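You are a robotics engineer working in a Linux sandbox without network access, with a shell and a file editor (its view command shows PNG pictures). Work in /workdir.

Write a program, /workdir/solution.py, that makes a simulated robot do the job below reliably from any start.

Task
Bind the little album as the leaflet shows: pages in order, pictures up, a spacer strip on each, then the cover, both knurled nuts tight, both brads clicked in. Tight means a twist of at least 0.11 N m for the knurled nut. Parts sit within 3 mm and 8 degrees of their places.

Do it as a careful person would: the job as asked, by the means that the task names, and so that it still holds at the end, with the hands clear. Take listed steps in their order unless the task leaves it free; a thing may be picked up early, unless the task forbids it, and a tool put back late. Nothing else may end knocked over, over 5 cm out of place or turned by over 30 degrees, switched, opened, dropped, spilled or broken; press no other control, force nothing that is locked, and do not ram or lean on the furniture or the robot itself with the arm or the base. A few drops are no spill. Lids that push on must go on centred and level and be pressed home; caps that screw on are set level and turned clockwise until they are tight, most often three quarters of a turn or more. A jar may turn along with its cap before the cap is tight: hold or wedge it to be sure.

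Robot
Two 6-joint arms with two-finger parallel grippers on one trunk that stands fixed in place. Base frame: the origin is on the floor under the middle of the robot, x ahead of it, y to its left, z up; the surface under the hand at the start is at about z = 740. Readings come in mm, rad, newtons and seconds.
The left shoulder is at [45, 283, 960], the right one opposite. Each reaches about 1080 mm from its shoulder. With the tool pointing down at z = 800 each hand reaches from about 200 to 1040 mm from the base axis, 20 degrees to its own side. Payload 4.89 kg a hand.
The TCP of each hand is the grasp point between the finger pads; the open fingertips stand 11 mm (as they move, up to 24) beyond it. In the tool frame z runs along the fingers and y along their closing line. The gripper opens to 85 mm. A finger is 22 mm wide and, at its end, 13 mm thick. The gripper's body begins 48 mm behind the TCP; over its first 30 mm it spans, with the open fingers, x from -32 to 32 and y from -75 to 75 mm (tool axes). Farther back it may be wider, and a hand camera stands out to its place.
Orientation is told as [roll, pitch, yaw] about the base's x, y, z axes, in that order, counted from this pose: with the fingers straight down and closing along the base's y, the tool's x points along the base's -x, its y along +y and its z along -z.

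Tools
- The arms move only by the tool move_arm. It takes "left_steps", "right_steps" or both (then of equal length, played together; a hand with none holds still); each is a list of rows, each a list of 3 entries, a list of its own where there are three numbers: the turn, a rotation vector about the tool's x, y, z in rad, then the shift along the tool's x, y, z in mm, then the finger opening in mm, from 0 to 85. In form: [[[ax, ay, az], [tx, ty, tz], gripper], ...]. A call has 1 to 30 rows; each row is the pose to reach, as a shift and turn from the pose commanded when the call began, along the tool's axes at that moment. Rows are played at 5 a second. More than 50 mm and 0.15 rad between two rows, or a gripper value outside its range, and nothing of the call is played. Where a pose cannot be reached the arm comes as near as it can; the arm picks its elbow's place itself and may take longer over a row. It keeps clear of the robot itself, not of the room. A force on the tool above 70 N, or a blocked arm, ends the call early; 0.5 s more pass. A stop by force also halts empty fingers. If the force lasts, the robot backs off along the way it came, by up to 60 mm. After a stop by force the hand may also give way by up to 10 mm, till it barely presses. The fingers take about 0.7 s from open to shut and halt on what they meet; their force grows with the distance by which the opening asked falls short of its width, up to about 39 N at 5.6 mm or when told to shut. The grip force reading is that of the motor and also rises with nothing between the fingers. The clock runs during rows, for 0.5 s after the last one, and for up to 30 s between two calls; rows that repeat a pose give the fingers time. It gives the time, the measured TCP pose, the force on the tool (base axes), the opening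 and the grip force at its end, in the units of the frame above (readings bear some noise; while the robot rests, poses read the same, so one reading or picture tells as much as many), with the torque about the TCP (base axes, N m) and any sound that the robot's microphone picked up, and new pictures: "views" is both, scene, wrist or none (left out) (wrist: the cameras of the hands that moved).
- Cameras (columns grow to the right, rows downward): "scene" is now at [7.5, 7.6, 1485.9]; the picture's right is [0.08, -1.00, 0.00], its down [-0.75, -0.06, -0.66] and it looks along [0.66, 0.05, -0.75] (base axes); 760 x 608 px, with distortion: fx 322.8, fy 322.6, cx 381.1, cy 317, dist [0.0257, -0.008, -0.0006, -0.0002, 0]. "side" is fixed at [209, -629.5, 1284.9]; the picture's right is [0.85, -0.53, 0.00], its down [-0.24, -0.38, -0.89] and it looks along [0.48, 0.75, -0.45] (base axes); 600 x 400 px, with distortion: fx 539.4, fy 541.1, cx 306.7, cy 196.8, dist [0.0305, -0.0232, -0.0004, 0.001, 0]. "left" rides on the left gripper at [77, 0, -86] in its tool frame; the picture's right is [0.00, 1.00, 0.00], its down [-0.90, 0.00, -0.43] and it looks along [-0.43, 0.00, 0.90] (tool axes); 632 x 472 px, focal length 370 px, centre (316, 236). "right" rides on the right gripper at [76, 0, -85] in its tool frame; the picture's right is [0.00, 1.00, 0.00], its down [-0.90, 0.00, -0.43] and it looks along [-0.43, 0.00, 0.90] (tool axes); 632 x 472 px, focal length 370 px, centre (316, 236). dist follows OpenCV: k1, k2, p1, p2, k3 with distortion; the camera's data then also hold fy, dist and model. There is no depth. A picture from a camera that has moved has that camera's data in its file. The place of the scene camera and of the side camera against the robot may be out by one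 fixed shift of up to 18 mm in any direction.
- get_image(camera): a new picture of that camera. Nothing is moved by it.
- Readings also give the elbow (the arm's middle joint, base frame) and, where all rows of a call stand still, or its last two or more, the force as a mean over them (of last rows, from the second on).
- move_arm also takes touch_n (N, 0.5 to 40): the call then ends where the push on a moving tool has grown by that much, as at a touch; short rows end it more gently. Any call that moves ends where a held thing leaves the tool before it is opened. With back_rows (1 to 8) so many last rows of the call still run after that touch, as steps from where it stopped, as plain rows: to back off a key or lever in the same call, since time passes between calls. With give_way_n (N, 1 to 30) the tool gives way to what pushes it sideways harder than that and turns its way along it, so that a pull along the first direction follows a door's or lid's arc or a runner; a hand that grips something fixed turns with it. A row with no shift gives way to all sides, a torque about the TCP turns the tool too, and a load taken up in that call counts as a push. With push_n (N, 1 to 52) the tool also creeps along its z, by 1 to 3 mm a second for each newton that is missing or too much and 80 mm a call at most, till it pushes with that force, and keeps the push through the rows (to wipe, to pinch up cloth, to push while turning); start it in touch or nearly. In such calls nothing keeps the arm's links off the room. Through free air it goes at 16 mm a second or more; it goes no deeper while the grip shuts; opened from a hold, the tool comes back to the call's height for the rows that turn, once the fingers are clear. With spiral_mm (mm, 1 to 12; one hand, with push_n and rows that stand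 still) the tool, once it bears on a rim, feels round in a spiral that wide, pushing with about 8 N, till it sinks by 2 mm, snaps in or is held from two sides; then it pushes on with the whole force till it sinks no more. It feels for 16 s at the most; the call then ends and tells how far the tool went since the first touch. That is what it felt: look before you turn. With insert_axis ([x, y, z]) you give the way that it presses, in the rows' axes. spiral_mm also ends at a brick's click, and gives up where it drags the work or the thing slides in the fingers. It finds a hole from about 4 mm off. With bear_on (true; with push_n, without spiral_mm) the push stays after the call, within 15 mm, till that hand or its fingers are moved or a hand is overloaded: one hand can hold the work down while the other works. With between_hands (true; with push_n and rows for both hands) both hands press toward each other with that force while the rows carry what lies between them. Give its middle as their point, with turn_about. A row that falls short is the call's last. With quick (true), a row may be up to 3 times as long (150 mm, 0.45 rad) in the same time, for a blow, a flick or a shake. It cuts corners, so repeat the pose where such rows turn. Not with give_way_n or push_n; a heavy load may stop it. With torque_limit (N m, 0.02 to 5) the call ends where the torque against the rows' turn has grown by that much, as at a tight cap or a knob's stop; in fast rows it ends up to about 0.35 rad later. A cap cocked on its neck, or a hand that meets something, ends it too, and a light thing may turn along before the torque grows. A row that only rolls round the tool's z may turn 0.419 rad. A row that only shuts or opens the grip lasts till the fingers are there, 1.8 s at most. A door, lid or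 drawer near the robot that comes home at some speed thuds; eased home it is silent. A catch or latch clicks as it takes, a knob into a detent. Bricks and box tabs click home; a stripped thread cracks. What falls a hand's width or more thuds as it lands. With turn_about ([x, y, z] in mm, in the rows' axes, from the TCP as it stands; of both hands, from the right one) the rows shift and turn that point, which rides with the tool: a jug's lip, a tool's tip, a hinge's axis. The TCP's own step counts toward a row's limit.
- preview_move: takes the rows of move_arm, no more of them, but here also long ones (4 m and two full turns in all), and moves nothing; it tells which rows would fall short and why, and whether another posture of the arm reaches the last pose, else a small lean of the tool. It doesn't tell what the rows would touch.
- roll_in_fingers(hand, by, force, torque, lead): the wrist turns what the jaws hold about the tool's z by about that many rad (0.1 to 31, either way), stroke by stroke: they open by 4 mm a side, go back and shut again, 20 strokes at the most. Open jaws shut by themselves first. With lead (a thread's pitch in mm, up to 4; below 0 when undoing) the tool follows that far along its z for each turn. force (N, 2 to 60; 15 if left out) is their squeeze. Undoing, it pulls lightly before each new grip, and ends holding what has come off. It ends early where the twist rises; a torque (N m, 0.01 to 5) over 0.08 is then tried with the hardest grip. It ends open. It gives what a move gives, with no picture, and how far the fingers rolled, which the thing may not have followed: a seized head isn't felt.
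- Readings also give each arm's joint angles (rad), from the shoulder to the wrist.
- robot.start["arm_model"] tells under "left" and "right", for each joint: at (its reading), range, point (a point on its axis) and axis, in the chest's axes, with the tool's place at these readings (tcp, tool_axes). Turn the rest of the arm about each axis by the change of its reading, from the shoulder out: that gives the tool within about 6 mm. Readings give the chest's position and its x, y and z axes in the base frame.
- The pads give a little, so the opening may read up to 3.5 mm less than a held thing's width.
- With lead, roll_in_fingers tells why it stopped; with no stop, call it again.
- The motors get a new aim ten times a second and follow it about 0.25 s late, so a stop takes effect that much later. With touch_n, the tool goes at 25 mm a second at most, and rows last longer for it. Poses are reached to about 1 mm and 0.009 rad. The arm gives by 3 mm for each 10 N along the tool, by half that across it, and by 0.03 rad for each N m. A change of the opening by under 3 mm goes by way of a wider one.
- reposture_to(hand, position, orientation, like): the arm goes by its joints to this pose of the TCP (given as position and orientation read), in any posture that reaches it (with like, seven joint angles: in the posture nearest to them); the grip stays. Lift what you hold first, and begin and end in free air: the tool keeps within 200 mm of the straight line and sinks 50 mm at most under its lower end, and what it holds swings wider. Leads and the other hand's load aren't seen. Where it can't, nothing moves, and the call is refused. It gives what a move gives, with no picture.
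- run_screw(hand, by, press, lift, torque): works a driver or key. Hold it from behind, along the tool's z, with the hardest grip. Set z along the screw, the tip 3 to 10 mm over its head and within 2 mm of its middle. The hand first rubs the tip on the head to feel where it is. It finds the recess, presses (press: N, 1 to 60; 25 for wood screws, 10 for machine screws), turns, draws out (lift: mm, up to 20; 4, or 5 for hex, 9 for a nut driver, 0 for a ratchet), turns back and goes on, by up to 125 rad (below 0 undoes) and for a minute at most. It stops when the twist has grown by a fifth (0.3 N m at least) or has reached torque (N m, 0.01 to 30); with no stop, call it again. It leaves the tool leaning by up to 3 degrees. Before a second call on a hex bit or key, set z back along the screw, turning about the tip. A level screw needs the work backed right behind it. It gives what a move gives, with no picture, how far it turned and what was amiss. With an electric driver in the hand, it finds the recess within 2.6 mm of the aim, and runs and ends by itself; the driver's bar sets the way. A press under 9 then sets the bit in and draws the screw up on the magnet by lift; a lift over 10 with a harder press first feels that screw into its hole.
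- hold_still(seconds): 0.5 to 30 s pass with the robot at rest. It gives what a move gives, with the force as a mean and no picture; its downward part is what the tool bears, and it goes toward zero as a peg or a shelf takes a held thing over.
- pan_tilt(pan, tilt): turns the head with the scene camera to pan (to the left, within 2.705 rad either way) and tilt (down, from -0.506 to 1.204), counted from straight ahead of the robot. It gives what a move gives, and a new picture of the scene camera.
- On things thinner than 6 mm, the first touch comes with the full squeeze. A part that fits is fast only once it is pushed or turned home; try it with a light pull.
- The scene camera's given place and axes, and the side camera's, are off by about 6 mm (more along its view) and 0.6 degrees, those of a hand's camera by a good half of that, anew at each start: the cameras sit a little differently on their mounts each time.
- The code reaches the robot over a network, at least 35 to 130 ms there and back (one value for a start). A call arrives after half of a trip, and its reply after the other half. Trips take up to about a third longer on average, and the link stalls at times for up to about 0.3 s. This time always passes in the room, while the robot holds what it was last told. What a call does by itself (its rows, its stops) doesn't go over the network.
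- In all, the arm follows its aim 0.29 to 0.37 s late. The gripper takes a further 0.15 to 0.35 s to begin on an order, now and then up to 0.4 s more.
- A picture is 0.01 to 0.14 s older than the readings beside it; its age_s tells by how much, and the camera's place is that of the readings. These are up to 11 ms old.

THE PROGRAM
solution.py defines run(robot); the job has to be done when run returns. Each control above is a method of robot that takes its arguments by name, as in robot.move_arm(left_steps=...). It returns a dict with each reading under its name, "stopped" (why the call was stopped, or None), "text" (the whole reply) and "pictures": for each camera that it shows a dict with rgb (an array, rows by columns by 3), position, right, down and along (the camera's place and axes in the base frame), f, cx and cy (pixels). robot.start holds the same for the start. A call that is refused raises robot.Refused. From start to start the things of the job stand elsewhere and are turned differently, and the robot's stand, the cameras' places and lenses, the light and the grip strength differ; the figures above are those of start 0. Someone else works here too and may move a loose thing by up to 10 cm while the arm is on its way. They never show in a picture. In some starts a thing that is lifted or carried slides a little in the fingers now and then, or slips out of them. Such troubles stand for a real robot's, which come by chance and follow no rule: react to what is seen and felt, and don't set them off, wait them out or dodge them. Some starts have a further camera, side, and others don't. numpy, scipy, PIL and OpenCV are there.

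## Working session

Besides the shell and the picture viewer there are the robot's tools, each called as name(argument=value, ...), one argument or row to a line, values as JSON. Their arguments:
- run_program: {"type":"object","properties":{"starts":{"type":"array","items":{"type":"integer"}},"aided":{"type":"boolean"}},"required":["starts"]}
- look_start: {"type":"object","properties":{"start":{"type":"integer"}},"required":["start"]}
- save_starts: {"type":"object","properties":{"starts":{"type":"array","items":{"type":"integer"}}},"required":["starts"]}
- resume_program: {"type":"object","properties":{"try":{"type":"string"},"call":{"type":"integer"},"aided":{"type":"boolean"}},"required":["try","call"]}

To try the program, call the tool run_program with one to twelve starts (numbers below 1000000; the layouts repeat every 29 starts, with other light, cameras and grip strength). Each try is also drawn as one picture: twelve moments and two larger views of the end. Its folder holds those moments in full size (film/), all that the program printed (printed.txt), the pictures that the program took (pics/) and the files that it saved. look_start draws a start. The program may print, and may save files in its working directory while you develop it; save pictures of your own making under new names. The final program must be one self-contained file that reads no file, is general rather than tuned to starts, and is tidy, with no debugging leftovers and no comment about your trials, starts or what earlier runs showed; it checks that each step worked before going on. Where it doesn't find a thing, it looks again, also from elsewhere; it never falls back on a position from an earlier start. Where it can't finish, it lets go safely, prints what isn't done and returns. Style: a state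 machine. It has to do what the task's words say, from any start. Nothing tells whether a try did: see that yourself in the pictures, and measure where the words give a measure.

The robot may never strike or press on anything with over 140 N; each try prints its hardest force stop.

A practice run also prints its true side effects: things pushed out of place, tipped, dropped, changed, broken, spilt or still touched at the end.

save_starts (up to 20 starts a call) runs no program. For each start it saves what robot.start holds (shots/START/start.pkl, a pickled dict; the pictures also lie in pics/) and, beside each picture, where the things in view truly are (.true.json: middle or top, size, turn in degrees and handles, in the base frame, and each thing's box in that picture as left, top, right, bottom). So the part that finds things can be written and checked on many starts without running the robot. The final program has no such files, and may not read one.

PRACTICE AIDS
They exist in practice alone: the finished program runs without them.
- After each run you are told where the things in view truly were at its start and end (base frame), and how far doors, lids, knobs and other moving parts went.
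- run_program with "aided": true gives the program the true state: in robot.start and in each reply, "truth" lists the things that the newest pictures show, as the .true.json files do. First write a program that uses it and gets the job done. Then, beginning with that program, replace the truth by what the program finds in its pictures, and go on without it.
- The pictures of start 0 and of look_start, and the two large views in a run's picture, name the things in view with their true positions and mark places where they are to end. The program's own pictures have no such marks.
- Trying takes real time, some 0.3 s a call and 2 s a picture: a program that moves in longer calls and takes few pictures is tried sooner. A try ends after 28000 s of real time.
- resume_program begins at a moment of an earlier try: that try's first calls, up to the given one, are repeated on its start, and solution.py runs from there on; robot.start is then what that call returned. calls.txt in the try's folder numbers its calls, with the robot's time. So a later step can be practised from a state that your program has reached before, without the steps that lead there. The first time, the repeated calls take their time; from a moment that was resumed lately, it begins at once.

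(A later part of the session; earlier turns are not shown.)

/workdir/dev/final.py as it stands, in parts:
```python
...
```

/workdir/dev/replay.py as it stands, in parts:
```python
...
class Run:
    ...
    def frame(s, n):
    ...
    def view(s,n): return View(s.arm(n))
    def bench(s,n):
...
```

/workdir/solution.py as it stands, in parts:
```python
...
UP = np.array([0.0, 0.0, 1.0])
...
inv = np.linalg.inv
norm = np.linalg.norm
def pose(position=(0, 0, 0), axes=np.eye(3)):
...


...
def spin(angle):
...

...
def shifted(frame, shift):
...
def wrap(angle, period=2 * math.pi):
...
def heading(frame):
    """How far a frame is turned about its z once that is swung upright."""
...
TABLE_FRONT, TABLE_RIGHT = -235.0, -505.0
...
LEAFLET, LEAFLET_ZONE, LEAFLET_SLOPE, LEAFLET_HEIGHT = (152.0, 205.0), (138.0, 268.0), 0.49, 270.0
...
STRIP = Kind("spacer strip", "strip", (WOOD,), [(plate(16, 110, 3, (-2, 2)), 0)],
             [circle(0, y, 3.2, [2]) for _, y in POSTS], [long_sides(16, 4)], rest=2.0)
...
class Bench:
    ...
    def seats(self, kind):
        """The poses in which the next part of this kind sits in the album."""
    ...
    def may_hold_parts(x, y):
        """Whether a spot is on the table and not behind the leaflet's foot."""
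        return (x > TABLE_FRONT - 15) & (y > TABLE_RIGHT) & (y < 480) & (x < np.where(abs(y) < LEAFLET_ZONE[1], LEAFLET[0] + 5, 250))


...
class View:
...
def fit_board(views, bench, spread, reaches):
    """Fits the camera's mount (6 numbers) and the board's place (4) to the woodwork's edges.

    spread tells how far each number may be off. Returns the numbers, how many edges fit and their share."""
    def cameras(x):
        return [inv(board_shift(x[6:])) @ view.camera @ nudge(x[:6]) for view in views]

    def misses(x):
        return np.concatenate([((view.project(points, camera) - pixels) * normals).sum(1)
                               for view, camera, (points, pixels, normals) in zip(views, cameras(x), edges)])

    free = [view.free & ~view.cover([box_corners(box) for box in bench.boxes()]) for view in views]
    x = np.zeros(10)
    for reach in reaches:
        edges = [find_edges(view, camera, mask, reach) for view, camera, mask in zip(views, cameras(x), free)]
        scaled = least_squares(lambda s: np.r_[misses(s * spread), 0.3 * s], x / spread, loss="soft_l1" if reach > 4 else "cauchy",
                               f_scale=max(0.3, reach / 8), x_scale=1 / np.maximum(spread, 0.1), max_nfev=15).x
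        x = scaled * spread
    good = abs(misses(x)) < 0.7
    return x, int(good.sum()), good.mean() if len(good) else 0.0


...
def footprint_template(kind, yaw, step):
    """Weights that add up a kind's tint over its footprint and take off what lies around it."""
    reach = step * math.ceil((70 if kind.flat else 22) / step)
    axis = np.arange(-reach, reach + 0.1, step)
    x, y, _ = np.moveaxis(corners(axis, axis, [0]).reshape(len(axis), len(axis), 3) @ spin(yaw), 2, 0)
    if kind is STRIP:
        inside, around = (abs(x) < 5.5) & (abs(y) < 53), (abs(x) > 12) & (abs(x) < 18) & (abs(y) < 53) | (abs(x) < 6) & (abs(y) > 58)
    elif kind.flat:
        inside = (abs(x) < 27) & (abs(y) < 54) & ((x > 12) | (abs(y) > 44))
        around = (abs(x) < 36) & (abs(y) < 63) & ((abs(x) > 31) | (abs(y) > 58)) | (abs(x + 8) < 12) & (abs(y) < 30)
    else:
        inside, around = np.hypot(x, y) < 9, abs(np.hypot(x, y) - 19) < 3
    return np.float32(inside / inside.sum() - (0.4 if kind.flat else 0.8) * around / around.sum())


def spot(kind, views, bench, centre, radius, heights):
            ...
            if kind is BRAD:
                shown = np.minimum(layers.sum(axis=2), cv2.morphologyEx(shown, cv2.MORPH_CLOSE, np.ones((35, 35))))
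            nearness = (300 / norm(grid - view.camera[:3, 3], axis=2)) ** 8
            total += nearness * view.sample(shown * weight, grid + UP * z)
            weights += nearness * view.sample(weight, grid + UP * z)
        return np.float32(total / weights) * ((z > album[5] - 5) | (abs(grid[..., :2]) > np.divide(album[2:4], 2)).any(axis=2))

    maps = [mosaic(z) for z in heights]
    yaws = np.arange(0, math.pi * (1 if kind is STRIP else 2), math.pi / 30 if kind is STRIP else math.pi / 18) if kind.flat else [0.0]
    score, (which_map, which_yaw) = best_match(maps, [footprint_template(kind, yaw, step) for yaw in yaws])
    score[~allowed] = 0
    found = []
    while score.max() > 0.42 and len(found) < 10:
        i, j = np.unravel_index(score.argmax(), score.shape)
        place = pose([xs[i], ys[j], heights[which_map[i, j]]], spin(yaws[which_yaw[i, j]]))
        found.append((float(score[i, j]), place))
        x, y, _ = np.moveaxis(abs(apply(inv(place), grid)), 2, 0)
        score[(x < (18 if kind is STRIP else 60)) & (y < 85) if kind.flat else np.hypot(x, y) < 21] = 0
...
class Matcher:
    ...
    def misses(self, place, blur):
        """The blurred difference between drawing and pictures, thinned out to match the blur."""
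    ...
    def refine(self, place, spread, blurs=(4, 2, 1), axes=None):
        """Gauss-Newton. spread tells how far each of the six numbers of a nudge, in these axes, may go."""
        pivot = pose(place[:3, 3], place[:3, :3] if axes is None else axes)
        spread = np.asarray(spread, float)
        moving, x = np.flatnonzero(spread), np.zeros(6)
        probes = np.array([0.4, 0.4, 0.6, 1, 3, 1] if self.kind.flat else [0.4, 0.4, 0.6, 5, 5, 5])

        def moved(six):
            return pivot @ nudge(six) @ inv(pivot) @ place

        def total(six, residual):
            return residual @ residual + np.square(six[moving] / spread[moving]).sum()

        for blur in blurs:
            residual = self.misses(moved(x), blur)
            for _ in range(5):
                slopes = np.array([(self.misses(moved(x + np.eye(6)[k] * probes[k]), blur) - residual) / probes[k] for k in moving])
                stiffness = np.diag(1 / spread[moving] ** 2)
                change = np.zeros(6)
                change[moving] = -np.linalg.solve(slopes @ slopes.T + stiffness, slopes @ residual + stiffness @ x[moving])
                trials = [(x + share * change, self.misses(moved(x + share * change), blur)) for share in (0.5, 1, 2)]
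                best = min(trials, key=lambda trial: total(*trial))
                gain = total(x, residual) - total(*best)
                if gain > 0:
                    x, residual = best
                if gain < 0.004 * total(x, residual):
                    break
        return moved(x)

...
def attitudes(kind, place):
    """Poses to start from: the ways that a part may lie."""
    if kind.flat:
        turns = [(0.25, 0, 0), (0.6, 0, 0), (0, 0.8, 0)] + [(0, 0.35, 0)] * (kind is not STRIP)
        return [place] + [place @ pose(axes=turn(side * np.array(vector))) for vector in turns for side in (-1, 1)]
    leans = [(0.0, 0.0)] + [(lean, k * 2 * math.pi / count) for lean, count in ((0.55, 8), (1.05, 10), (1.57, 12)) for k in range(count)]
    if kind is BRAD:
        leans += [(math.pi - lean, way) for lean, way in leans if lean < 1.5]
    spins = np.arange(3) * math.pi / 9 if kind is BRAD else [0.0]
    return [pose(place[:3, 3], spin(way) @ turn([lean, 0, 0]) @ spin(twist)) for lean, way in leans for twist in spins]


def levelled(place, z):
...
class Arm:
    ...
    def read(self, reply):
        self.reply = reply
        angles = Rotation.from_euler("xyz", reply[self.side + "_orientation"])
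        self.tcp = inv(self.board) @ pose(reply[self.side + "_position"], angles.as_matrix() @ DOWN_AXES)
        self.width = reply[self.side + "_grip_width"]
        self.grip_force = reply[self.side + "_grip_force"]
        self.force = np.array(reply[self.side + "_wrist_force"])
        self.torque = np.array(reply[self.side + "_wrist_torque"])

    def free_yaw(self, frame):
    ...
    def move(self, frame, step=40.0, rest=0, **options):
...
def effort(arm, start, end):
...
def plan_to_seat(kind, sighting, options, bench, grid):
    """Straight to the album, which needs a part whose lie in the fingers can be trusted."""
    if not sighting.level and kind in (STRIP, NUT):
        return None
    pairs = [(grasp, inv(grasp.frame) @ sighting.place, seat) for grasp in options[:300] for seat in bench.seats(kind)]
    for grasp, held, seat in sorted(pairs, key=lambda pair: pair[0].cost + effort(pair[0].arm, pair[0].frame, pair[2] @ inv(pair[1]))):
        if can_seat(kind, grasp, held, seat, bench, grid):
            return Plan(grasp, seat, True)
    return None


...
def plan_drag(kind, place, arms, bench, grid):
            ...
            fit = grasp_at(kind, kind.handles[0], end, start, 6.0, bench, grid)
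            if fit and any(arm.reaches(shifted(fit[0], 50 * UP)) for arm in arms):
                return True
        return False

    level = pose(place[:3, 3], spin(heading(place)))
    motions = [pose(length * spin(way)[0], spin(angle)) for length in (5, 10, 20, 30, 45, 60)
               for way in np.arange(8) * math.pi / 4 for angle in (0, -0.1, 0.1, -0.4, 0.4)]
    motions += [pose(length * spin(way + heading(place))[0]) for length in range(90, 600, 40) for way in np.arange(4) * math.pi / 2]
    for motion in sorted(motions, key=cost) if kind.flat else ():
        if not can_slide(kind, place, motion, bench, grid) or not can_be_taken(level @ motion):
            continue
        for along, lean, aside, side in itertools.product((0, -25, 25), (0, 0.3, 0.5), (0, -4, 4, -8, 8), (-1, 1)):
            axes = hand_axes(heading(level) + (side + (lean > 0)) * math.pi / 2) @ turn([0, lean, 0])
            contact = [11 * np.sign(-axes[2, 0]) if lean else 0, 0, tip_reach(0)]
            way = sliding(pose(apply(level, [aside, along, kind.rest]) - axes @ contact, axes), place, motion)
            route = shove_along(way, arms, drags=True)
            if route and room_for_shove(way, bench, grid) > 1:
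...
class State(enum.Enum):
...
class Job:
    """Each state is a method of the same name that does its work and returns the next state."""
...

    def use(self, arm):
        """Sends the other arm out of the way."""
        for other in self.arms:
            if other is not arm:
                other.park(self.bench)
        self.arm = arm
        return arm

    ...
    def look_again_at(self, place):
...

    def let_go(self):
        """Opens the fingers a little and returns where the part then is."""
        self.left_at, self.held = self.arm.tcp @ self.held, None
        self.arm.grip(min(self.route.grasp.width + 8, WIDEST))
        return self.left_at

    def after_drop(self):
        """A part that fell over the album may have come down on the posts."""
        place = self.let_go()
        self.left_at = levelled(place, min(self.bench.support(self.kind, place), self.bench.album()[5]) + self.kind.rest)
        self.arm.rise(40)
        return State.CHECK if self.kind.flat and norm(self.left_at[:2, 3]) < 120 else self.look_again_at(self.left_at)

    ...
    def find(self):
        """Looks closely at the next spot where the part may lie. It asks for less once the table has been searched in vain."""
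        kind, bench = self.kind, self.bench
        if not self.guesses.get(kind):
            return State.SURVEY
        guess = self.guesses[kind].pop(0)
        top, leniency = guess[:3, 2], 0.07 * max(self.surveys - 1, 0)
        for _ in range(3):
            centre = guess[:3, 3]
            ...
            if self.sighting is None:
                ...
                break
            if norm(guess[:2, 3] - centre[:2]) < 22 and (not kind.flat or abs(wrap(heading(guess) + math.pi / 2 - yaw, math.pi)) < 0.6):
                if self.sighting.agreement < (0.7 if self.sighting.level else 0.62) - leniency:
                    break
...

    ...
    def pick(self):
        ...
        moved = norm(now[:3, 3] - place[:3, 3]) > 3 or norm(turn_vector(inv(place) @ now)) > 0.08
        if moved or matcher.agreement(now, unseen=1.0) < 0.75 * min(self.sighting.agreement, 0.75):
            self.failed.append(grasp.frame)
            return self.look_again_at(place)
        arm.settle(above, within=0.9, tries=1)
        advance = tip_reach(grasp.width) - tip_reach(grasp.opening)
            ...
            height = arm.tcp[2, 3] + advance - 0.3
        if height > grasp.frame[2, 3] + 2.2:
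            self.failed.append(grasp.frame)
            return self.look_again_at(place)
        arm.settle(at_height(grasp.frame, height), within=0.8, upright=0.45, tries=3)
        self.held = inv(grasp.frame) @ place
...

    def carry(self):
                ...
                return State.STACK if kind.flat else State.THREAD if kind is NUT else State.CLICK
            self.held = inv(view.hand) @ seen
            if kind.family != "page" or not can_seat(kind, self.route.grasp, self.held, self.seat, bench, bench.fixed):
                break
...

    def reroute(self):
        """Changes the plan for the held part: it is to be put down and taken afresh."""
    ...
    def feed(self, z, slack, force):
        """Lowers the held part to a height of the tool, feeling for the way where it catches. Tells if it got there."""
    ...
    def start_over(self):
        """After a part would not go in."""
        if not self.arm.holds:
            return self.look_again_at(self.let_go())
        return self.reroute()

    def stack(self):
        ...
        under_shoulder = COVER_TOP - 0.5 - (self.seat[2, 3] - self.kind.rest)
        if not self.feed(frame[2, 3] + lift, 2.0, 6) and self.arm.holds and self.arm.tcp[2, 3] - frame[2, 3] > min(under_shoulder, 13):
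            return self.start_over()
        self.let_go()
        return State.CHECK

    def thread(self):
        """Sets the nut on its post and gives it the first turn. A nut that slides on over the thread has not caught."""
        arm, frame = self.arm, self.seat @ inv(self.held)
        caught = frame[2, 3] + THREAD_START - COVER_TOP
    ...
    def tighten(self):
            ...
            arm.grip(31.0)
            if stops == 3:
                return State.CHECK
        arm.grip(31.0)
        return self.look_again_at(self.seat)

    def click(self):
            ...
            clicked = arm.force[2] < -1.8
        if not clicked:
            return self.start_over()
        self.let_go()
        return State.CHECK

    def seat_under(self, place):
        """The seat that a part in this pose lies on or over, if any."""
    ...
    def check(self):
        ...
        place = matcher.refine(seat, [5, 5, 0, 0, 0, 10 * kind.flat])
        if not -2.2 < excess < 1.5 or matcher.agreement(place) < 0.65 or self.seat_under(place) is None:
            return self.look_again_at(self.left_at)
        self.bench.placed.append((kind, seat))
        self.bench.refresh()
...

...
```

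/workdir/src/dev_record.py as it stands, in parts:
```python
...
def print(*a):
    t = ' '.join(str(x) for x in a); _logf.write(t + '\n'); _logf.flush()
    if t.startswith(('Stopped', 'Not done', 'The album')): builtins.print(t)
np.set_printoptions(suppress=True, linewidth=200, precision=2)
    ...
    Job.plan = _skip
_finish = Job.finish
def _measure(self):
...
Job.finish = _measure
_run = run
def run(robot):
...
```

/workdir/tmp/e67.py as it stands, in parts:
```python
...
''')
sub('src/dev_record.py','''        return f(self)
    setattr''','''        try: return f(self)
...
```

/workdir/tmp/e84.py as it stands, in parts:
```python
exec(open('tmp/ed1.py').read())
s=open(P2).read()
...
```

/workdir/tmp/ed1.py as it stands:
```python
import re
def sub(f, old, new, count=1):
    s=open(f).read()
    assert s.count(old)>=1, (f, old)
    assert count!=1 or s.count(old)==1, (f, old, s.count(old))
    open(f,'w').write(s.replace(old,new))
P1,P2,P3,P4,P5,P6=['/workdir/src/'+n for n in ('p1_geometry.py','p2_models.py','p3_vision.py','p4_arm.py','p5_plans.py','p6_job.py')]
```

```bash
cd /workdir; cat > tmp/e85.py <<'EOF'
exec(open('tmp/ed1.py').read())
sub(P4,'''        self.torque = np.array(reply[self.side + "_wrist_torque"])
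''','')
sub(P2,'''        return (x > TABLE_FRONT - 15) & (y > TABLE_RIGHT) & (y < 480) & (x < np.where(abs(y) < LEAFLET_ZONE[1], LEAFLET[0] + 5, 250))
''','''        farthest = np.where(abs(y) < LEAFLET_ZONE[1], LEAFLET[0] + 5, 250)
        return (x > TABLE_FRONT - 15) & (x < farthest) & (y > TABLE_RIGHT) & (y < 480)
''')
sub(P3,'''        scaled = least_squares(lambda s: np.r_[misses(s * spread), 0.3 * s], x / spread, loss="soft_l1" if reach > 4 else "cauchy",
                               f_scale=max(0.3, reach / 8), x_scale=1 / np.maximum(spread, 0.1), max_nfev=15).x
        x = scaled * spread
''','''        loss = "soft_l1" if reach > 4 else "cauchy"
        x = spread * least_squares(lambda s: np.r_[misses(s * spread), 0.3 * s], x / spread, loss=loss,
                                   f_scale=max(0.3, reach / 8), x_scale=1 / np.maximum(spread, 0.1), max_nfev=15).x
''')
sub(P3,'''        inside, around = (abs(x) < 5.5) & (abs(y) < 53), (abs(x) > 12) & (abs(x) < 18) & (abs(y) < 53) | (abs(x) < 6) & (abs(y) > 58)
''','''        inside = (abs(x) < 5.5) & (abs(y) < 53)
        around = (abs(x) > 12) & (abs(x) < 18) & (abs(y) < 53) | (abs(x) < 6) & (abs(y) > 58)
''')
sub(P3,'''    yaws = np.arange(0, math.pi * (1 if kind is STRIP else 2), math.pi / 30 if kind is STRIP else math.pi / 18) if kind.flat else [0.0]
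''','''    yaws = np.radians(range(0, 180, 6) if kind is STRIP else range(0, 360, 10) if kind.flat else [0])
''')
sub(P3,'''                slopes = np.array([(self.misses(moved(x + np.eye(6)[k] * probes[k]), blur) - residual) / probes[k] for k in moving])
''','''                slopes = np.array([(self.misses(moved(x + np.diag(probes)[k]), blur) - residual) / probes[k] for k in moving])
''')
sub(P3,'''    leans = [(0.0, 0.0)] + [(lean, k * 2 * math.pi / count) for lean, count in ((0.55, 8), (1.05, 10), (1.57, 12)) for k in range(count)]
''','''    rings = ((0.0, 1), (0.55, 8), (1.05, 10), (1.57, 12))
    leans = [(lean, k * 2 * math.pi / count) for lean, count in rings for k in range(count)]
''')
sub(P5,'''    pairs = [(grasp, inv(grasp.frame) @ sighting.place, seat) for grasp in options[:300] for seat in bench.seats(kind)]
    for grasp, held, seat in sorted(pairs, key=lambda pair: pair[0].cost + effort(pair[0].arm, pair[0].frame, pair[2] @ inv(pair[1]))):
''','''    ways = [(grasp, inv(grasp.frame) @ sighting.place, seat) for grasp in options[:300] for seat in bench.seats(kind)]
    costs = [grasp.cost + effort(grasp.arm, grasp.frame, seat @ inv(held)) for grasp, held, seat in ways]
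    for grasp, held, seat in (ways[k] for k in np.argsort(costs, kind="stable")):
''')
sub(P5,'''    motions += [pose(length * spin(way + heading(place))[0]) for length in range(90, 600, 40) for way in np.arange(4) * math.pi / 2]
''','''    along_board = [spin(heading(place) + quarter * math.pi / 2)[0] for quarter in range(4)]
    motions += [pose(length * way) for length in range(90, 600, 40) for way in along_board]
''')
sub(P6,'''            if norm(guess[:2, 3] - centre[:2]) < 22 and (not kind.flat or abs(wrap(heading(guess) + math.pi / 2 - yaw, math.pi)) < 0.6):
''','''            askew = kind.flat and abs(wrap(heading(guess) + math.pi / 2 - yaw, math.pi)) > 0.6
            if norm(guess[:2, 3] - centre[:2]) < 22 and not askew:
''')
sub(P6,'''        if not self.feed(frame[2, 3] + lift, 2.0, 6) and self.arm.holds and self.arm.tcp[2, 3] - frame[2, 3] > min(under_shoulder, 13):
''','''        home = self.feed(frame[2, 3] + lift, 2.0, 6)
        if not home and self.arm.holds and self.arm.tcp[2, 3] - frame[2, 3] > min(under_shoulder, 13):
''')
s=open('src/dev_record.py').read(); a=s.index('_finish = Job.finish'); b=s.index('_run = run'); open('src/dev_record.py','w').write(s[:a]+s[b:])
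EOF
python tmp/e85.py; python dev/final.py; python -c "import solution"; timeout 200 python tmp/t9.py 4 1; cp solution.py dev/final_a.py
```

```text
unused ['numpy']
1844 lines; longest 130 ; over 130: 0
4 [633. -95.] r:L s:~R>80,-50>R y:L s:drag[   0. -330.]>Ro30>-150,-270>R b:L s:R g:L s:~R>-140,-280>R p:L s:~R>50,-310>R f:L n:R n:R r:R r:R 26s
1 [833. -95.] r:Ll0.2 s:Ll0.5>-90,50>R y:R s:R b:Ll0.2 s:R g:Ll0.2 s:~R>50,-150>R p:R s:Ro14 f:Ll0.2 n:R n:R r:~!Rl0.2p>80,-150>R r:R 28s
```

run_program(
  starts=[116,117,118,119,120,121,122,123],
)

```text
start 116: the program ran to its end; ended at 1259 s after 556 calls; force stops 0; side effects: none; picture: runs/034_start116/film.png
truly, at the start (base frame, mm): red page middle [701.0, 400.0, 761.0], turned -90.0 degrees; spacer strip middle [790.0, 71.0, 751.0], turned -87.0 degrees; yellow page middle [598.0, 257.0, 761.0], turned -90.0 degrees; spacer strip middle [710.0, -102.0, 756.0], turned 180.0 degrees; blue page middle [804.0, 257.0, 761.0], turned -90.0 degrees; spacer strip middle [567.0, 53.0, 751.0], turned 1.0 degrees; green page middle [598.0, 400.0, 761.0], turned -90.0 degrees; spacer strip middle [625.0, 117.0, 751.0], turned 147.0 degrees; purple page middle [701.0, 257.0, 761.0], turned -90.0 degrees; spacer strip middle [794.0, -265.0, 748.0], turned 169.0 degrees; front cover middle [804.0, 400.0, 761.0], turned -90.0 degrees; knurled nut middle [782.0, -47.0, 755.0], turned -82.0 degrees; knurled nut middle [774.0, -143.0, 755.0], turned -40.0 degrees; daisy brad middle [826.0, -218.0, 757.0], turned -175.0 degrees; daisy brad middle [823.0, -144.0, 757.0], turned 31.0 degrees; album project board middle [693.0, 105.0, 750.0], turned -90.0 degrees
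truly, at the end (base frame, mm): red page middle [733.0, 104.0, 758.0], turned -89.0 degrees; spacer strip middle [752.0, 105.0, 760.0], turned -89.0 degrees; yellow page middle [733.0, 105.0, 765.0], turned -90.0 degrees; spacer strip middle [753.0, 105.0, 781.0], turned -89.0 degrees; blue page middle [733.0, 106.0, 772.0], turned -89.0 degrees; spacer strip middle [754.0, 105.0, 774.0], turned -90.0 degrees; green page middle [734.0, 105.0, 779.0], turned -89.0 degrees; spacer strip middle [753.0, 105.0, 767.0], turned 90.0 degrees; purple page middle [733.0, 106.0, 786.0], turned -89.0 degrees; spacer strip middle [754.0, 105.0, 788.0], turned -89.0 degrees; front cover middle [734.0, 106.0, 792.0], turned -89.0 degrees; knurled nut middle [753.0, 141.0, 801.0], turned -153.0 degrees; knurled nut middle [753.0, 69.0, 801.0], turned -115.0 degrees; daisy brad middle [719.0, 147.0, 798.0], turned -150.0 degrees; daisy brad middle [720.0, 65.0, 798.0], turned 31.0 degrees; folded teal baby t-shirt middle [707.0, -556.0, 770.0], turned -89.0 degrees
The album is bound.

start 117: the program ran to its end; ended at 1109 s after 488 calls; force stops 0; side effects: none; picture: runs/034_start117/film.png
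truly, at the start (base frame, mm): red page middle [801.0, 200.0, 761.0], turned -90.0 degrees; spacer strip middle [694.0, -96.0, 751.0], turned -32.0 degrees; yellow page middle [698.0, 57.0, 761.0], turned -90.0 degrees; spacer strip middle [654.0, -306.0, 751.0], turned 107.0 degrees; blue page middle [904.0, 57.0, 761.0], turned -90.0 degrees; spacer strip middle [699.0, -157.0, 751.0], turned 154.0 degrees; green page middle [698.0, 200.0, 761.0], turned -90.0 degrees; spacer strip middle [924.0, -90.0, 751.0], turned -75.0 degrees; purple page middle [801.0, 57.0, 761.0], turned -90.0 degrees; spacer strip middle [909.0, -300.0, 759.0], turned 31.0 degrees; front cover middle [904.0, 200.0, 761.0], turned -90.0 degrees; knurled nut middle [700.0, -412.0, 755.0], turned -145.0 degrees; knurled nut middle [913.0, -440.0, 755.0], turned -21.0 degrees; daisy brad middle [979.0, -226.0, 752.0], turned -87.0 degrees; daisy brad middle [645.0, -409.0, 757.0], turned -8.0 degrees; album project board middle [793.0, -95.0, 750.0], turned -90.0 degrees
truly, at the end (base frame, mm): red page middle [833.0, -94.0, 758.0], turned -89.0 degrees; spacer strip middle [853.0, -94.0, 767.0], turned -90.0 degrees; yellow page middle [833.0, -94.0, 765.0], turned -90.0 degrees; spacer strip middle [853.0, -94.0, 788.0], turned 91.0 degrees; blue page middle [833.0, -94.0, 772.0], turned -89.0 degrees; spacer strip middle [853.0, -93.0, 774.0], turned 91.0 degrees; green page middle [833.0, -95.0, 779.0], turned -89.0 degrees; spacer strip middle [852.0, -95.0, 760.0], turned -89.0 degrees; purple page middle [833.0, -95.0, 786.0], turned -89.0 degrees; spacer strip middle [854.0, -94.0, 781.0], turned 91.0 degrees; front cover middle [834.0, -94.0, 793.0], turned -90.0 degrees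; knurled nut middle [853.0, -58.0, 801.0], turned -179.0 degrees; knurled nut middle [854.0, -130.0, 801.0], turned -93.0 degrees; daisy brad middle [820.0, -135.0, 798.0], turned -151.0 degrees; daisy brad middle [819.0, -53.0, 798.0], turned -30.0 degrees; folded teal baby t-shirt middle [808.0, -756.0, 770.0], turned -89.0 degrees
The album is bound.

start 118: the program ran to its end; ended at 1032 s after 458 calls; force stops 0; side effects: none; picture: runs/034_start118/film.png
truly, at the start (base frame, mm): red page middle [801.0, 300.0, 761.0], turned -90.0 degrees; spacer strip middle [679.0, -15.0, 751.0], turned 6.0 degrees; yellow page middle [698.0, 157.0, 761.0], turned -90.0 degrees; spacer strip middle [918.0, -373.0, 749.0], turned 125.0 degrees; blue page middle [904.0, 157.0, 761.0], turned -90.0 degrees; spacer strip middle [774.0, -204.0, 758.0], turned 14.0 degrees; green page middle [698.0, 300.0, 761.0], turned -90.0 degrees; spacer strip middle [791.0, -397.0, 742.0], turned 19.0 degrees; purple page middle [801.0, 157.0, 761.0], turned -90.0 degrees; spacer strip middle [632.0, -91.0, 751.0], turned 65.0 degrees; front cover middle [904.0, 300.0, 761.0], turned -90.0 degrees; knurled nut middle [629.0, -374.0, 746.0], turned -166.0 degrees; knurled nut middle [934.0, -130.0, 755.0], turned -50.0 degrees; daisy brad middle [923.0, -236.0, 757.0], turned -46.0 degrees; daisy brad middle [882.0, -224.0, 757.0], turned -35.0 degrees
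truly, at the end (base frame, mm): red page middle [834.0, 4.0, 758.0], turned -90.0 degrees; spacer strip middle [853.0, 5.0, 760.0], turned 90.0 degrees; yellow page middle [834.0, 5.0, 765.0], turned -91.0 degrees; spacer strip middle [853.0, 4.0, 781.0], turned 89.0 degrees; blue page middle [834.0, 4.0, 772.0], turned -90.0 degrees; spacer strip middle [853.0, 4.0, 767.0], turned 89.0 degrees; green page middle [833.0, 4.0, 779.0], turned -90.0 degrees; spacer strip middle [854.0, 3.0, 788.0], turned 90.0 degrees; purple page middle [834.0, 4.0, 786.0], turned -90.0 degrees; spacer strip middle [854.0, 5.0, 774.0], turned 90.0 degrees; front cover middle [833.0, 4.0, 792.0], turned -90.0 degrees; knurled nut middle [854.0, 40.0, 801.0], turned 101.0 degrees; knurled nut middle [853.0, -32.0, 801.0], turned -83.0 degrees; daisy brad middle [819.0, -37.0, 798.0], turned -31.0 degrees; daisy brad middle [819.0, 45.0, 798.0], turned -31.0 degrees; folded teal baby t-shirt middle [807.0, -656.0, 770.0], turned -89.0 degrees
The album is bound.

start 119: the program ran to its end; ended at 989 s after 433 calls; force stops 0; side effects: none; picture: runs/034_start119/film.png
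truly, at the start (base frame, mm): red page middle [701.0, 350.0, 761.0], turned -90.0 degrees; spacer strip middle [607.0, -334.0, 747.0], turned 148.0 degrees; yellow page middle [598.0, 207.0, 761.0], turned -90.0 degrees; spacer strip middle [675.0, -121.0, 751.0], turned -116.0 degrees; blue page middle [804.0, 207.0, 761.0], turned -90.0 degrees; spacer strip middle [835.0, -50.0, 751.0], turned -99.0 degrees; green page middle [598.0, 350.0, 761.0], turned -90.0 degrees; spacer strip middle [569.0, 85.0, 751.0], turned -123.0 degrees; purple page middle [701.0, 207.0, 761.0], turned -90.0 degrees; spacer strip middle [829.0, -214.0, 751.0], turned -135.0 degrees; front cover middle [804.0, 350.0, 761.0], turned -90.0 degrees; knurled nut middle [574.0, -220.0, 755.0], turned 160.0 degrees; knurled nut middle [824.0, -279.0, 755.0], turned -68.0 degrees; daisy brad middle [521.0, -180.0, 748.0], turned -146.0 degrees; daisy brad middle [656.0, 26.0, 757.0], turned 50.0 degrees; back cover middle [733.0, 55.0, 778.0], turned -90.0 degrees
truly, at the end (base frame, mm): red page middle [733.0, 56.0, 758.0], turned -90.0 degrees; spacer strip middle [753.0, 54.0, 788.0], turned -90.0 degrees; yellow page middle [733.0, 55.0, 765.0], turned -90.0 degrees; spacer strip middle [753.0, 55.0, 774.0], turned -89.0 degrees; blue page middle [732.0, 55.0, 772.0], turned -90.0 degrees; spacer strip middle [753.0, 55.0, 760.0], turned -90.0 degrees; green page middle [732.0, 54.0, 779.0], turned -90.0 degrees; spacer strip middle [752.0, 54.0, 767.0], turned -90.0 degrees; purple page middle [732.0, 55.0, 786.0], turned -90.0 degrees; spacer strip middle [752.0, 54.0, 781.0], turned -90.0 degrees; front cover middle [734.0, 54.0, 792.0], turned -90.0 degrees; knurled nut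 middle [753.0, 91.0, 801.0], turned 104.0 degrees; knurled nut middle [753.0, 19.0, 801.0], turned -124.0 degrees; daisy brad middle [720.0, 13.0, 798.0], turned -151.0 degrees; daisy brad middle [720.0, 95.0, 798.0], turned 29.0 degrees; folded teal baby t-shirt middle [707.0, -606.0, 770.0], turned -89.0 degrees
The album is bound.

start 120: the program ran to its end; ended at 1081 s after 474 calls; force stops 0; side effects: none; picture: runs/034_start120/film.png
truly, at the start (base frame, mm): red page middle [601.0, 200.0, 761.0], turned -90.0 degrees; spacer strip middle [531.0, -465.0, 749.0], turned -40.0 degrees; yellow page middle [498.0, 57.0, 761.0], turned -90.0 degrees; spacer strip middle [414.0, -112.0, 742.0], turned 93.0 degrees; blue page middle [704.0, 57.0, 761.0], turned -90.0 degrees; spacer strip middle [685.0, -485.0, 748.0], turned -80.0 degrees; green page middle [498.0, 200.0, 761.0], turned -90.0 degrees; spacer strip middle [614.0, -398.0, 751.0], turned -76.0 degrees; purple page middle [601.0, 57.0, 761.0], turned -90.0 degrees; spacer strip middle [723.0, -197.0, 760.0], turned -107.0 degrees; front cover middle [704.0, 200.0, 761.0], turned -90.0 degrees; knurled nut middle [577.0, -171.0, 755.0], turned 60.0 degrees; knurled nut middle [480.0, -121.0, 755.0], turned -17.0 degrees; daisy brad middle [757.0, -357.0, 757.0], turned -149.0 degrees; daisy brad middle [453.0, -428.0, 757.0], turned 136.0 degrees; back cover middle [633.0, -95.0, 778.0], turned -90.0 degrees
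truly, at the end (base frame, mm): red page middle [633.0, -94.0, 758.0], turned -90.0 degrees; spacer strip middle [654.0, -95.0, 781.0], turned -90.0 degrees; yellow page middle [634.0, -95.0, 765.0], turned -90.0 degrees; spacer strip middle [654.0, -94.0, 767.0], turned 90.0 degrees; blue page middle [634.0, -95.0, 772.0], turned -90.0 degrees; spacer strip middle [653.0, -95.0, 788.0], turned 90.0 degrees; green page middle [633.0, -94.0, 779.0], turned -90.0 degrees; spacer strip middle [654.0, -95.0, 774.0], turned -90.0 degrees; purple page middle [634.0, -95.0, 786.0], turned -90.0 degrees; spacer strip middle [654.0, -94.0, 760.0], turned -90.0 degrees; front cover middle [634.0, -94.0, 792.0], turned -90.0 degrees; knurled nut middle [654.0, -131.0, 801.0], turned 10.0 degrees; knurled nut middle [654.0, -59.0, 801.0], turned -121.0 degrees; daisy brad middle [620.0, -135.0, 798.0], turned -150.0 degrees; daisy brad middle [620.0, -53.0, 798.0], turned 150.0 degrees; folded teal baby t-shirt middle [607.0, -756.0, 770.0], turned -89.0 degrees
The album is bound.

start 121: the program ran to its end; ended at 1030 s after 445 calls; force stops 0; side effects: none; picture: runs/034_start121/film.png
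truly, at the start (base frame, mm): red page middle [701.0, 300.0, 761.0], turned -90.0 degrees; spacer strip middle [610.0, -20.0, 751.0], turned 41.0 degrees; yellow page middle [598.0, 157.0, 761.0], turned -90.0 degrees; spacer strip middle [724.0, -270.0, 751.0], turned -82.0 degrees; blue page middle [804.0, 157.0, 761.0], turned -90.0 degrees; spacer strip middle [672.0, -347.0, 751.0], turned 86.0 degrees; green page middle [598.0, 300.0, 761.0], turned -90.0 degrees; spacer strip middle [583.0, -374.0, 749.0], turned 99.0 degrees; purple page middle [701.0, 157.0, 761.0], turned -90.0 degrees; spacer strip middle [691.0, -173.0, 757.0], turned 146.0 degrees; front cover middle [804.0, 300.0, 761.0], turned -90.0 degrees; knurled nut middle [792.0, -400.0, 746.0], turned 166.0 degrees; knurled nut middle [834.0, -34.0, 755.0], turned -20.0 degrees; daisy brad middle [780.0, -85.0, 757.0], turned 23.0 degrees; daisy brad middle [791.0, -46.0, 757.0], turned 21.0 degrees; back cover middle [733.0, 5.0, 778.0], turned -90.0 degrees
truly, at the end (base frame, mm): red page middle [733.0, 4.0, 758.0], turned -89.0 degrees; spacer strip middle [752.0, 5.0, 760.0], turned 90.0 degrees; yellow page middle [733.0, 4.0, 765.0], turned -90.0 degrees; spacer strip middle [754.0, 4.0, 774.0], turned -90.0 degrees; blue page middle [734.0, 5.0, 772.0], turned -90.0 degrees; spacer strip middle [753.0, 5.0, 781.0], turned 90.0 degrees; green page middle [734.0, 5.0, 779.0], turned -90.0 degrees; spacer strip middle [753.0, 4.0, 788.0], turned 90.0 degrees; purple page middle [733.0, 5.0, 786.0], turned -90.0 degrees; spacer strip middle [753.0, 4.0, 767.0], turned -90.0 degrees; front cover middle [733.0, 5.0, 793.0], turned -90.0 degrees; knurled nut middle [753.0, -31.0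, 801.0], turned 130.0 degrees; knurled nut middle [753.0, 41.0, 801.0], turned -78.0 degrees; daisy brad middle [719.0, -36.0, 798.0], turned -30.0 degrees; daisy brad middle [719.0, 46.0, 798.0], turned 30.0 degrees; folded teal baby t-shirt middle [708.0, -656.0, 770.0], turned -89.0 degrees
The album is bound.

start 122: the program ran to its end; ended at 959 s after 450 calls; force stops 0; side effects: none; picture: runs/034_start122/film.png
truly, at the start (base frame, mm): red page middle [651.0, 350.0, 761.0], turned -90.0 degrees; spacer strip middle [685.0, -187.0, 751.0], turned -1.0 degrees; yellow page middle [548.0, 207.0, 761.0], turned -90.0 degrees; spacer strip middle [648.0, -95.0, 751.0], turned 160.0 degrees; blue page middle [754.0, 207.0, 761.0], turned -90.0 degrees; spacer strip middle [507.0, -232.0, 751.0], turned 54.0 degrees; green page middle [548.0, 350.0, 761.0], turned -90.0 degrees; spacer strip middle [753.0, -267.0, 751.0], turned -85.0 degrees; purple page middle [651.0, 207.0, 761.0], turned -90.0 degrees; spacer strip middle [731.0, -164.0, 751.0], turned 167.0 degrees; front cover middle [754.0, 350.0, 761.0], turned -90.0 degrees; knurled nut middle [543.0, 55.0, 755.0], turned -165.0 degrees; knurled nut middle [615.0, -14.0, 755.0], turned 116.0 degrees; daisy brad middle [570.0, 105.0, 757.0], turned -70.0 degrees; daisy brad middle [460.0, -94.0, 748.0], turned -95.0 degrees; album project board middle [643.0, 55.0, 750.0], turned -90.0 degrees
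truly, at the end (base frame, mm): red page middle [682.0, 56.0, 758.0], turned -90.0 degrees; spacer strip middle [702.0, 55.0, 774.0], turned 90.0 degrees; yellow page middle [682.0, 55.0, 765.0], turned -90.0 degrees; spacer strip middle [702.0, 56.0, 760.0], turned 90.0 degrees; blue page middle [682.0, 56.0, 772.0], turned -90.0 degrees; spacer strip middle [702.0, 56.0, 788.0], turned 90.0 degrees; green page middle [682.0, 56.0, 779.0], turned -90.0 degrees; spacer strip middle [702.0, 55.0, 781.0], turned -90.0 degrees; purple page middle [682.0, 56.0, 786.0], turned -90.0 degrees; spacer strip middle [702.0, 56.0, 767.0], turned 90.0 degrees; front cover middle [683.0, 55.0, 793.0], turned -90.0 degrees; knurled nut middle [702.0, 20.0, 801.0], turned 114.0 degrees; knurled nut middle [702.0, 92.0, 801.0], turned 46.0 degrees; daisy brad middle [669.0, 96.0, 798.0], turned -89.0 degrees; daisy brad middle [669.0, 14.0, 798.0], turned -90.0 degrees; folded teal baby t-shirt middle [657.0, -606.0, 770.0], turned -89.0 degrees
The album is bound.

start 123: the program ran to its end; ended at 916 s after 426 calls; force stops 0; side effects: none; picture: runs/034_start123/film.png
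truly, at the start (base frame, mm): red page middle [601.0, 300.0, 761.0], turned -90.0 degrees; spacer strip middle [624.0, -265.0, 751.0], turned -166.0 degrees; yellow page middle [498.0, 157.0, 761.0], turned -90.0 degrees; spacer strip middle [485.0, 5.0, 751.0], turned 6.0 degrees; blue page middle [704.0, 157.0, 761.0], turned -90.0 degrees; spacer strip middle [736.0, 2.0, 751.0], turned 94.0 degrees; green page middle [498.0, 300.0, 761.0], turned -90.0 degrees; spacer strip middle [440.0, -179.0, 751.0], turned 130.0 degrees; purple page middle [601.0, 157.0, 761.0], turned -90.0 degrees; spacer strip middle [695.0, -129.0, 751.0], turned -79.0 degrees; front cover middle [704.0, 300.0, 761.0], turned -90.0 degrees; knurled nut middle [689.0, 24.0, 755.0], turned -60.0 degrees; knurled nut middle [437.0, -119.0, 755.0], turned 19.0 degrees; daisy brad middle [490.0, 69.0, 757.0], turned -22.0 degrees; daisy brad middle [532.0, -391.0, 748.0], turned -140.0 degrees; back cover middle [633.0, 5.0, 778.0], turned -90.0 degrees
truly, at the end (base frame, mm): red page middle [633.0, 4.0, 758.0], turned -90.0 degrees; spacer strip middle [652.0, 5.0, 788.0], turned -90.0 degrees; yellow page middle [633.0, 4.0, 765.0], turned -90.0 degrees; spacer strip middle [652.0, 4.0, 774.0], turned -90.0 degrees; blue page middle [633.0, 4.0, 772.0], turned -90.0 degrees; spacer strip middle [652.0, 4.0, 760.0], turned 90.0 degrees; green page middle [633.0, 4.0, 779.0], turned -90.0 degrees; spacer strip middle [653.0, 3.0, 781.0], turned 90.0 degrees; purple page middle [632.0, 4.0, 786.0], turned -89.0 degrees; spacer strip middle [652.0, 4.0, 767.0], turned -90.0 degrees; front cover middle [633.0, 5.0, 793.0], turned -91.0 degrees; knurled nut middle [652.0, 40.0, 801.0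], turned -150.0 degrees; knurled nut middle [652.0, -32.0, 801.0], turned -45.0 degrees; daisy brad middle [619.0, 46.0, 798.0], turned -31.0 degrees; daisy brad middle [618.0, -36.0, 798.0], turned -90.0 degrees; folded teal baby t-shirt middle [607.0, -656.0, 770.0], turned -89.0 degrees
The album is bound.
```

```bash
cd /workdir; ls runs/034_start116 | head; sed -n '1,3p' runs/034_start116/calls.txt | cut -c1-250; grep -n -i "torque" runs/034_start116/calls.txt | tail -8 | cut -c1-300; grep -c -i "snap" runs/034_start116/calls.txt; du -sh runs; df -h /workdir | tail -1
```

```text
calls.txt
film
film.png
pics
printed.txt
solution.py
1 2.2 s move_arm
2 5.2 s move_arm
3 8.8 s move_arm
0
8.2G	runs
/dev/vda        252G   11G   71G  14% /
```

View /workdir/runs/034_start116/film.png

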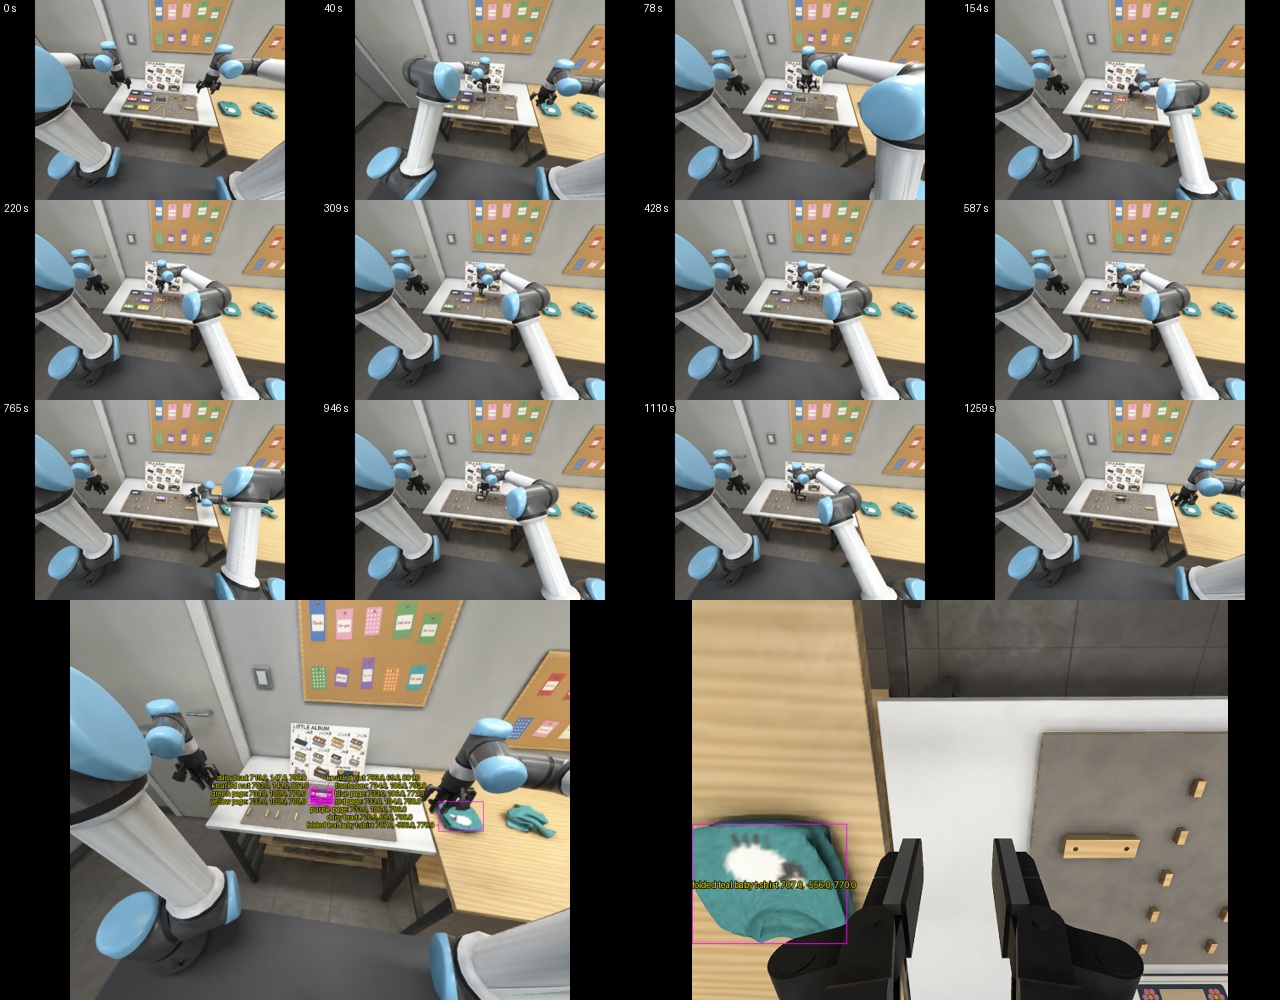

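```bash
cd /workdir; cat > tmp/e86.py <<'EOF'
exec(open('tmp/ed1.py').read())
sub(P6,'''    def use(self, arm):
''','''    def report(self, event):
        print(f"The {self.kind.name} {event}.")

    def use(self, arm):
''')
sub(P6,'''        place = self.let_go()
        self.left_at = levelled(''','''        self.report("slipped out of the fingers")
        place = self.let_go()
        self.left_at = levelled(''')
sub(P6,'''min(self.sighting.agreement, 0.75):
            self.failed.append(grasp.frame)
            return self.look_again_at(place)
''','''min(self.sighting.agreement, 0.75):
            return self.missed("is not seen where it was", place)
''')
sub(P6,'''        if height > grasp.frame[2, 3] + 2.2:
            self.failed.append(grasp.frame)
            return self.look_again_at(place)
''','''        if height > grasp.frame[2, 3] + 2.2:
            return self.missed("was not reached: the fingers touched something", place)
''')
sub(P6,'''            self.failed.append(grasp.frame)
            return self.look_again_at(self.let_go())
''','''            return self.missed("was not gripped well", self.let_go())
''')
sub(P6,'''    def let_go(self):
''','''    def missed(self, event, place):
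        """After a grasp that did not work; another one is preferred next time."""
        self.report(event)
        self.failed.append(self.route.grasp.frame)
        return self.look_again_at(place)

    def let_go(self):
''')
sub(P6,'''            self.held = inv(view.hand) @ seen
''','''            self.report("has shifted in the fingers")
            self.held = inv(view.hand) @ seen
''')
sub(P6,'''        if not self.arm.holds:
            return self.look_again_at(self.let_go())
        return self.reroute()
''','''        self.report("would not go in" if self.arm.holds else "slipped out of the fingers at the album")
        return self.reroute() if self.arm.holds else self.look_again_at(self.let_go())
''')
sub(P6,'''            return self.start_over()
        self.let_go()
        return State.CHECK

    def thread''','''            return self.start_over()
        if not self.arm.holds:
            self.report("slipped out of the fingers on the posts")
        self.let_go()
        return State.CHECK

    def thread''')
sub(P6,'''            if stops == 3:
''','''            if stops == 3:
                self.report(f"is tight: it resists {limit:.2f} N m")
''')
sub(P6,'''        if not clicked:
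            return self.start_over()
''','''        if not clicked:
            return self.start_over()
        self.report("has clicked in")
''')
sub(P6,'''self.seat_under(place) is None:
''','''self.seat_under(place) is None:
            self.report("is not yet in its place")
''')
s=open('src/dev_record.py').read().replace("('Stopped', 'Not done', 'The album')","('Stopped', 'Not done', 'The album')"); open('src/dev_record.py','w').write(s)
EOF
python tmp/e86.py; python dev/final.py; python -c "import solution"; sed -n '/def click/,/return State.CHECK/p' solution.py
```

```text
unused ['numpy']
1856 lines; longest 130 ; over 130: 0
    def click(self):
        """Presses the brad into its hole until it snaps, or at least holds against a light pull."""
        arm, frame = self.arm, self.seat @ inv(self.held)
        arm.lower(frame[2, 3] - 1, touch=4)
        clicked = "snap" in arm.reply["text"]
        for force in (10, 16):
            if clicked or not arm.holds:
                break
            arm.press(force, spiral_mm=3)
            clicked = "snap" in arm.reply["text"]
        if not clicked and arm.holds and arm.tcp[2, 3] < frame[2, 3] + 1.5:
            arm.move(shifted(frame, 1.5 * UP), step=1.0, rest=2)
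            clicked = arm.force[2] < -1.8
        if not clicked:
            return self.start_over()
        self.report("has clicked in")
        self.let_go()
        return State.CHECK
```

```bash
cd /workdir; cat > tmp/e87.py <<'EOF'
exec(open('tmp/ed1.py').read())
sub(P6,'''        if not clicked and arm.holds and arm.tcp[2, 3] < frame[2, 3] + 1.5:
            arm.move(shifted(frame, 1.5 * UP), step=1.0, rest=2)
            clicked = arm.force[2] < -1.8
        if not clicked:
            return self.start_over()
        self.report("has clicked in")
''','''        fast = clicked
        if not clicked and arm.holds and arm.tcp[2, 3] < frame[2, 3] + 1.5:
            arm.move(shifted(frame, 1.5 * UP), step=1.0, rest=2)
            fast = arm.force[2] < -1.8
        if not fast:
            return self.start_over()
        self.report("has clicked in" if clicked else "holds against a pull")
''')
EOF
python tmp/e87.py; python dev/final.py; python -c "import solution"; cp solution.py dev/final_b.py
```

```text
unused ['numpy']
1857 lines; longest 130 ; over 130: 0
```

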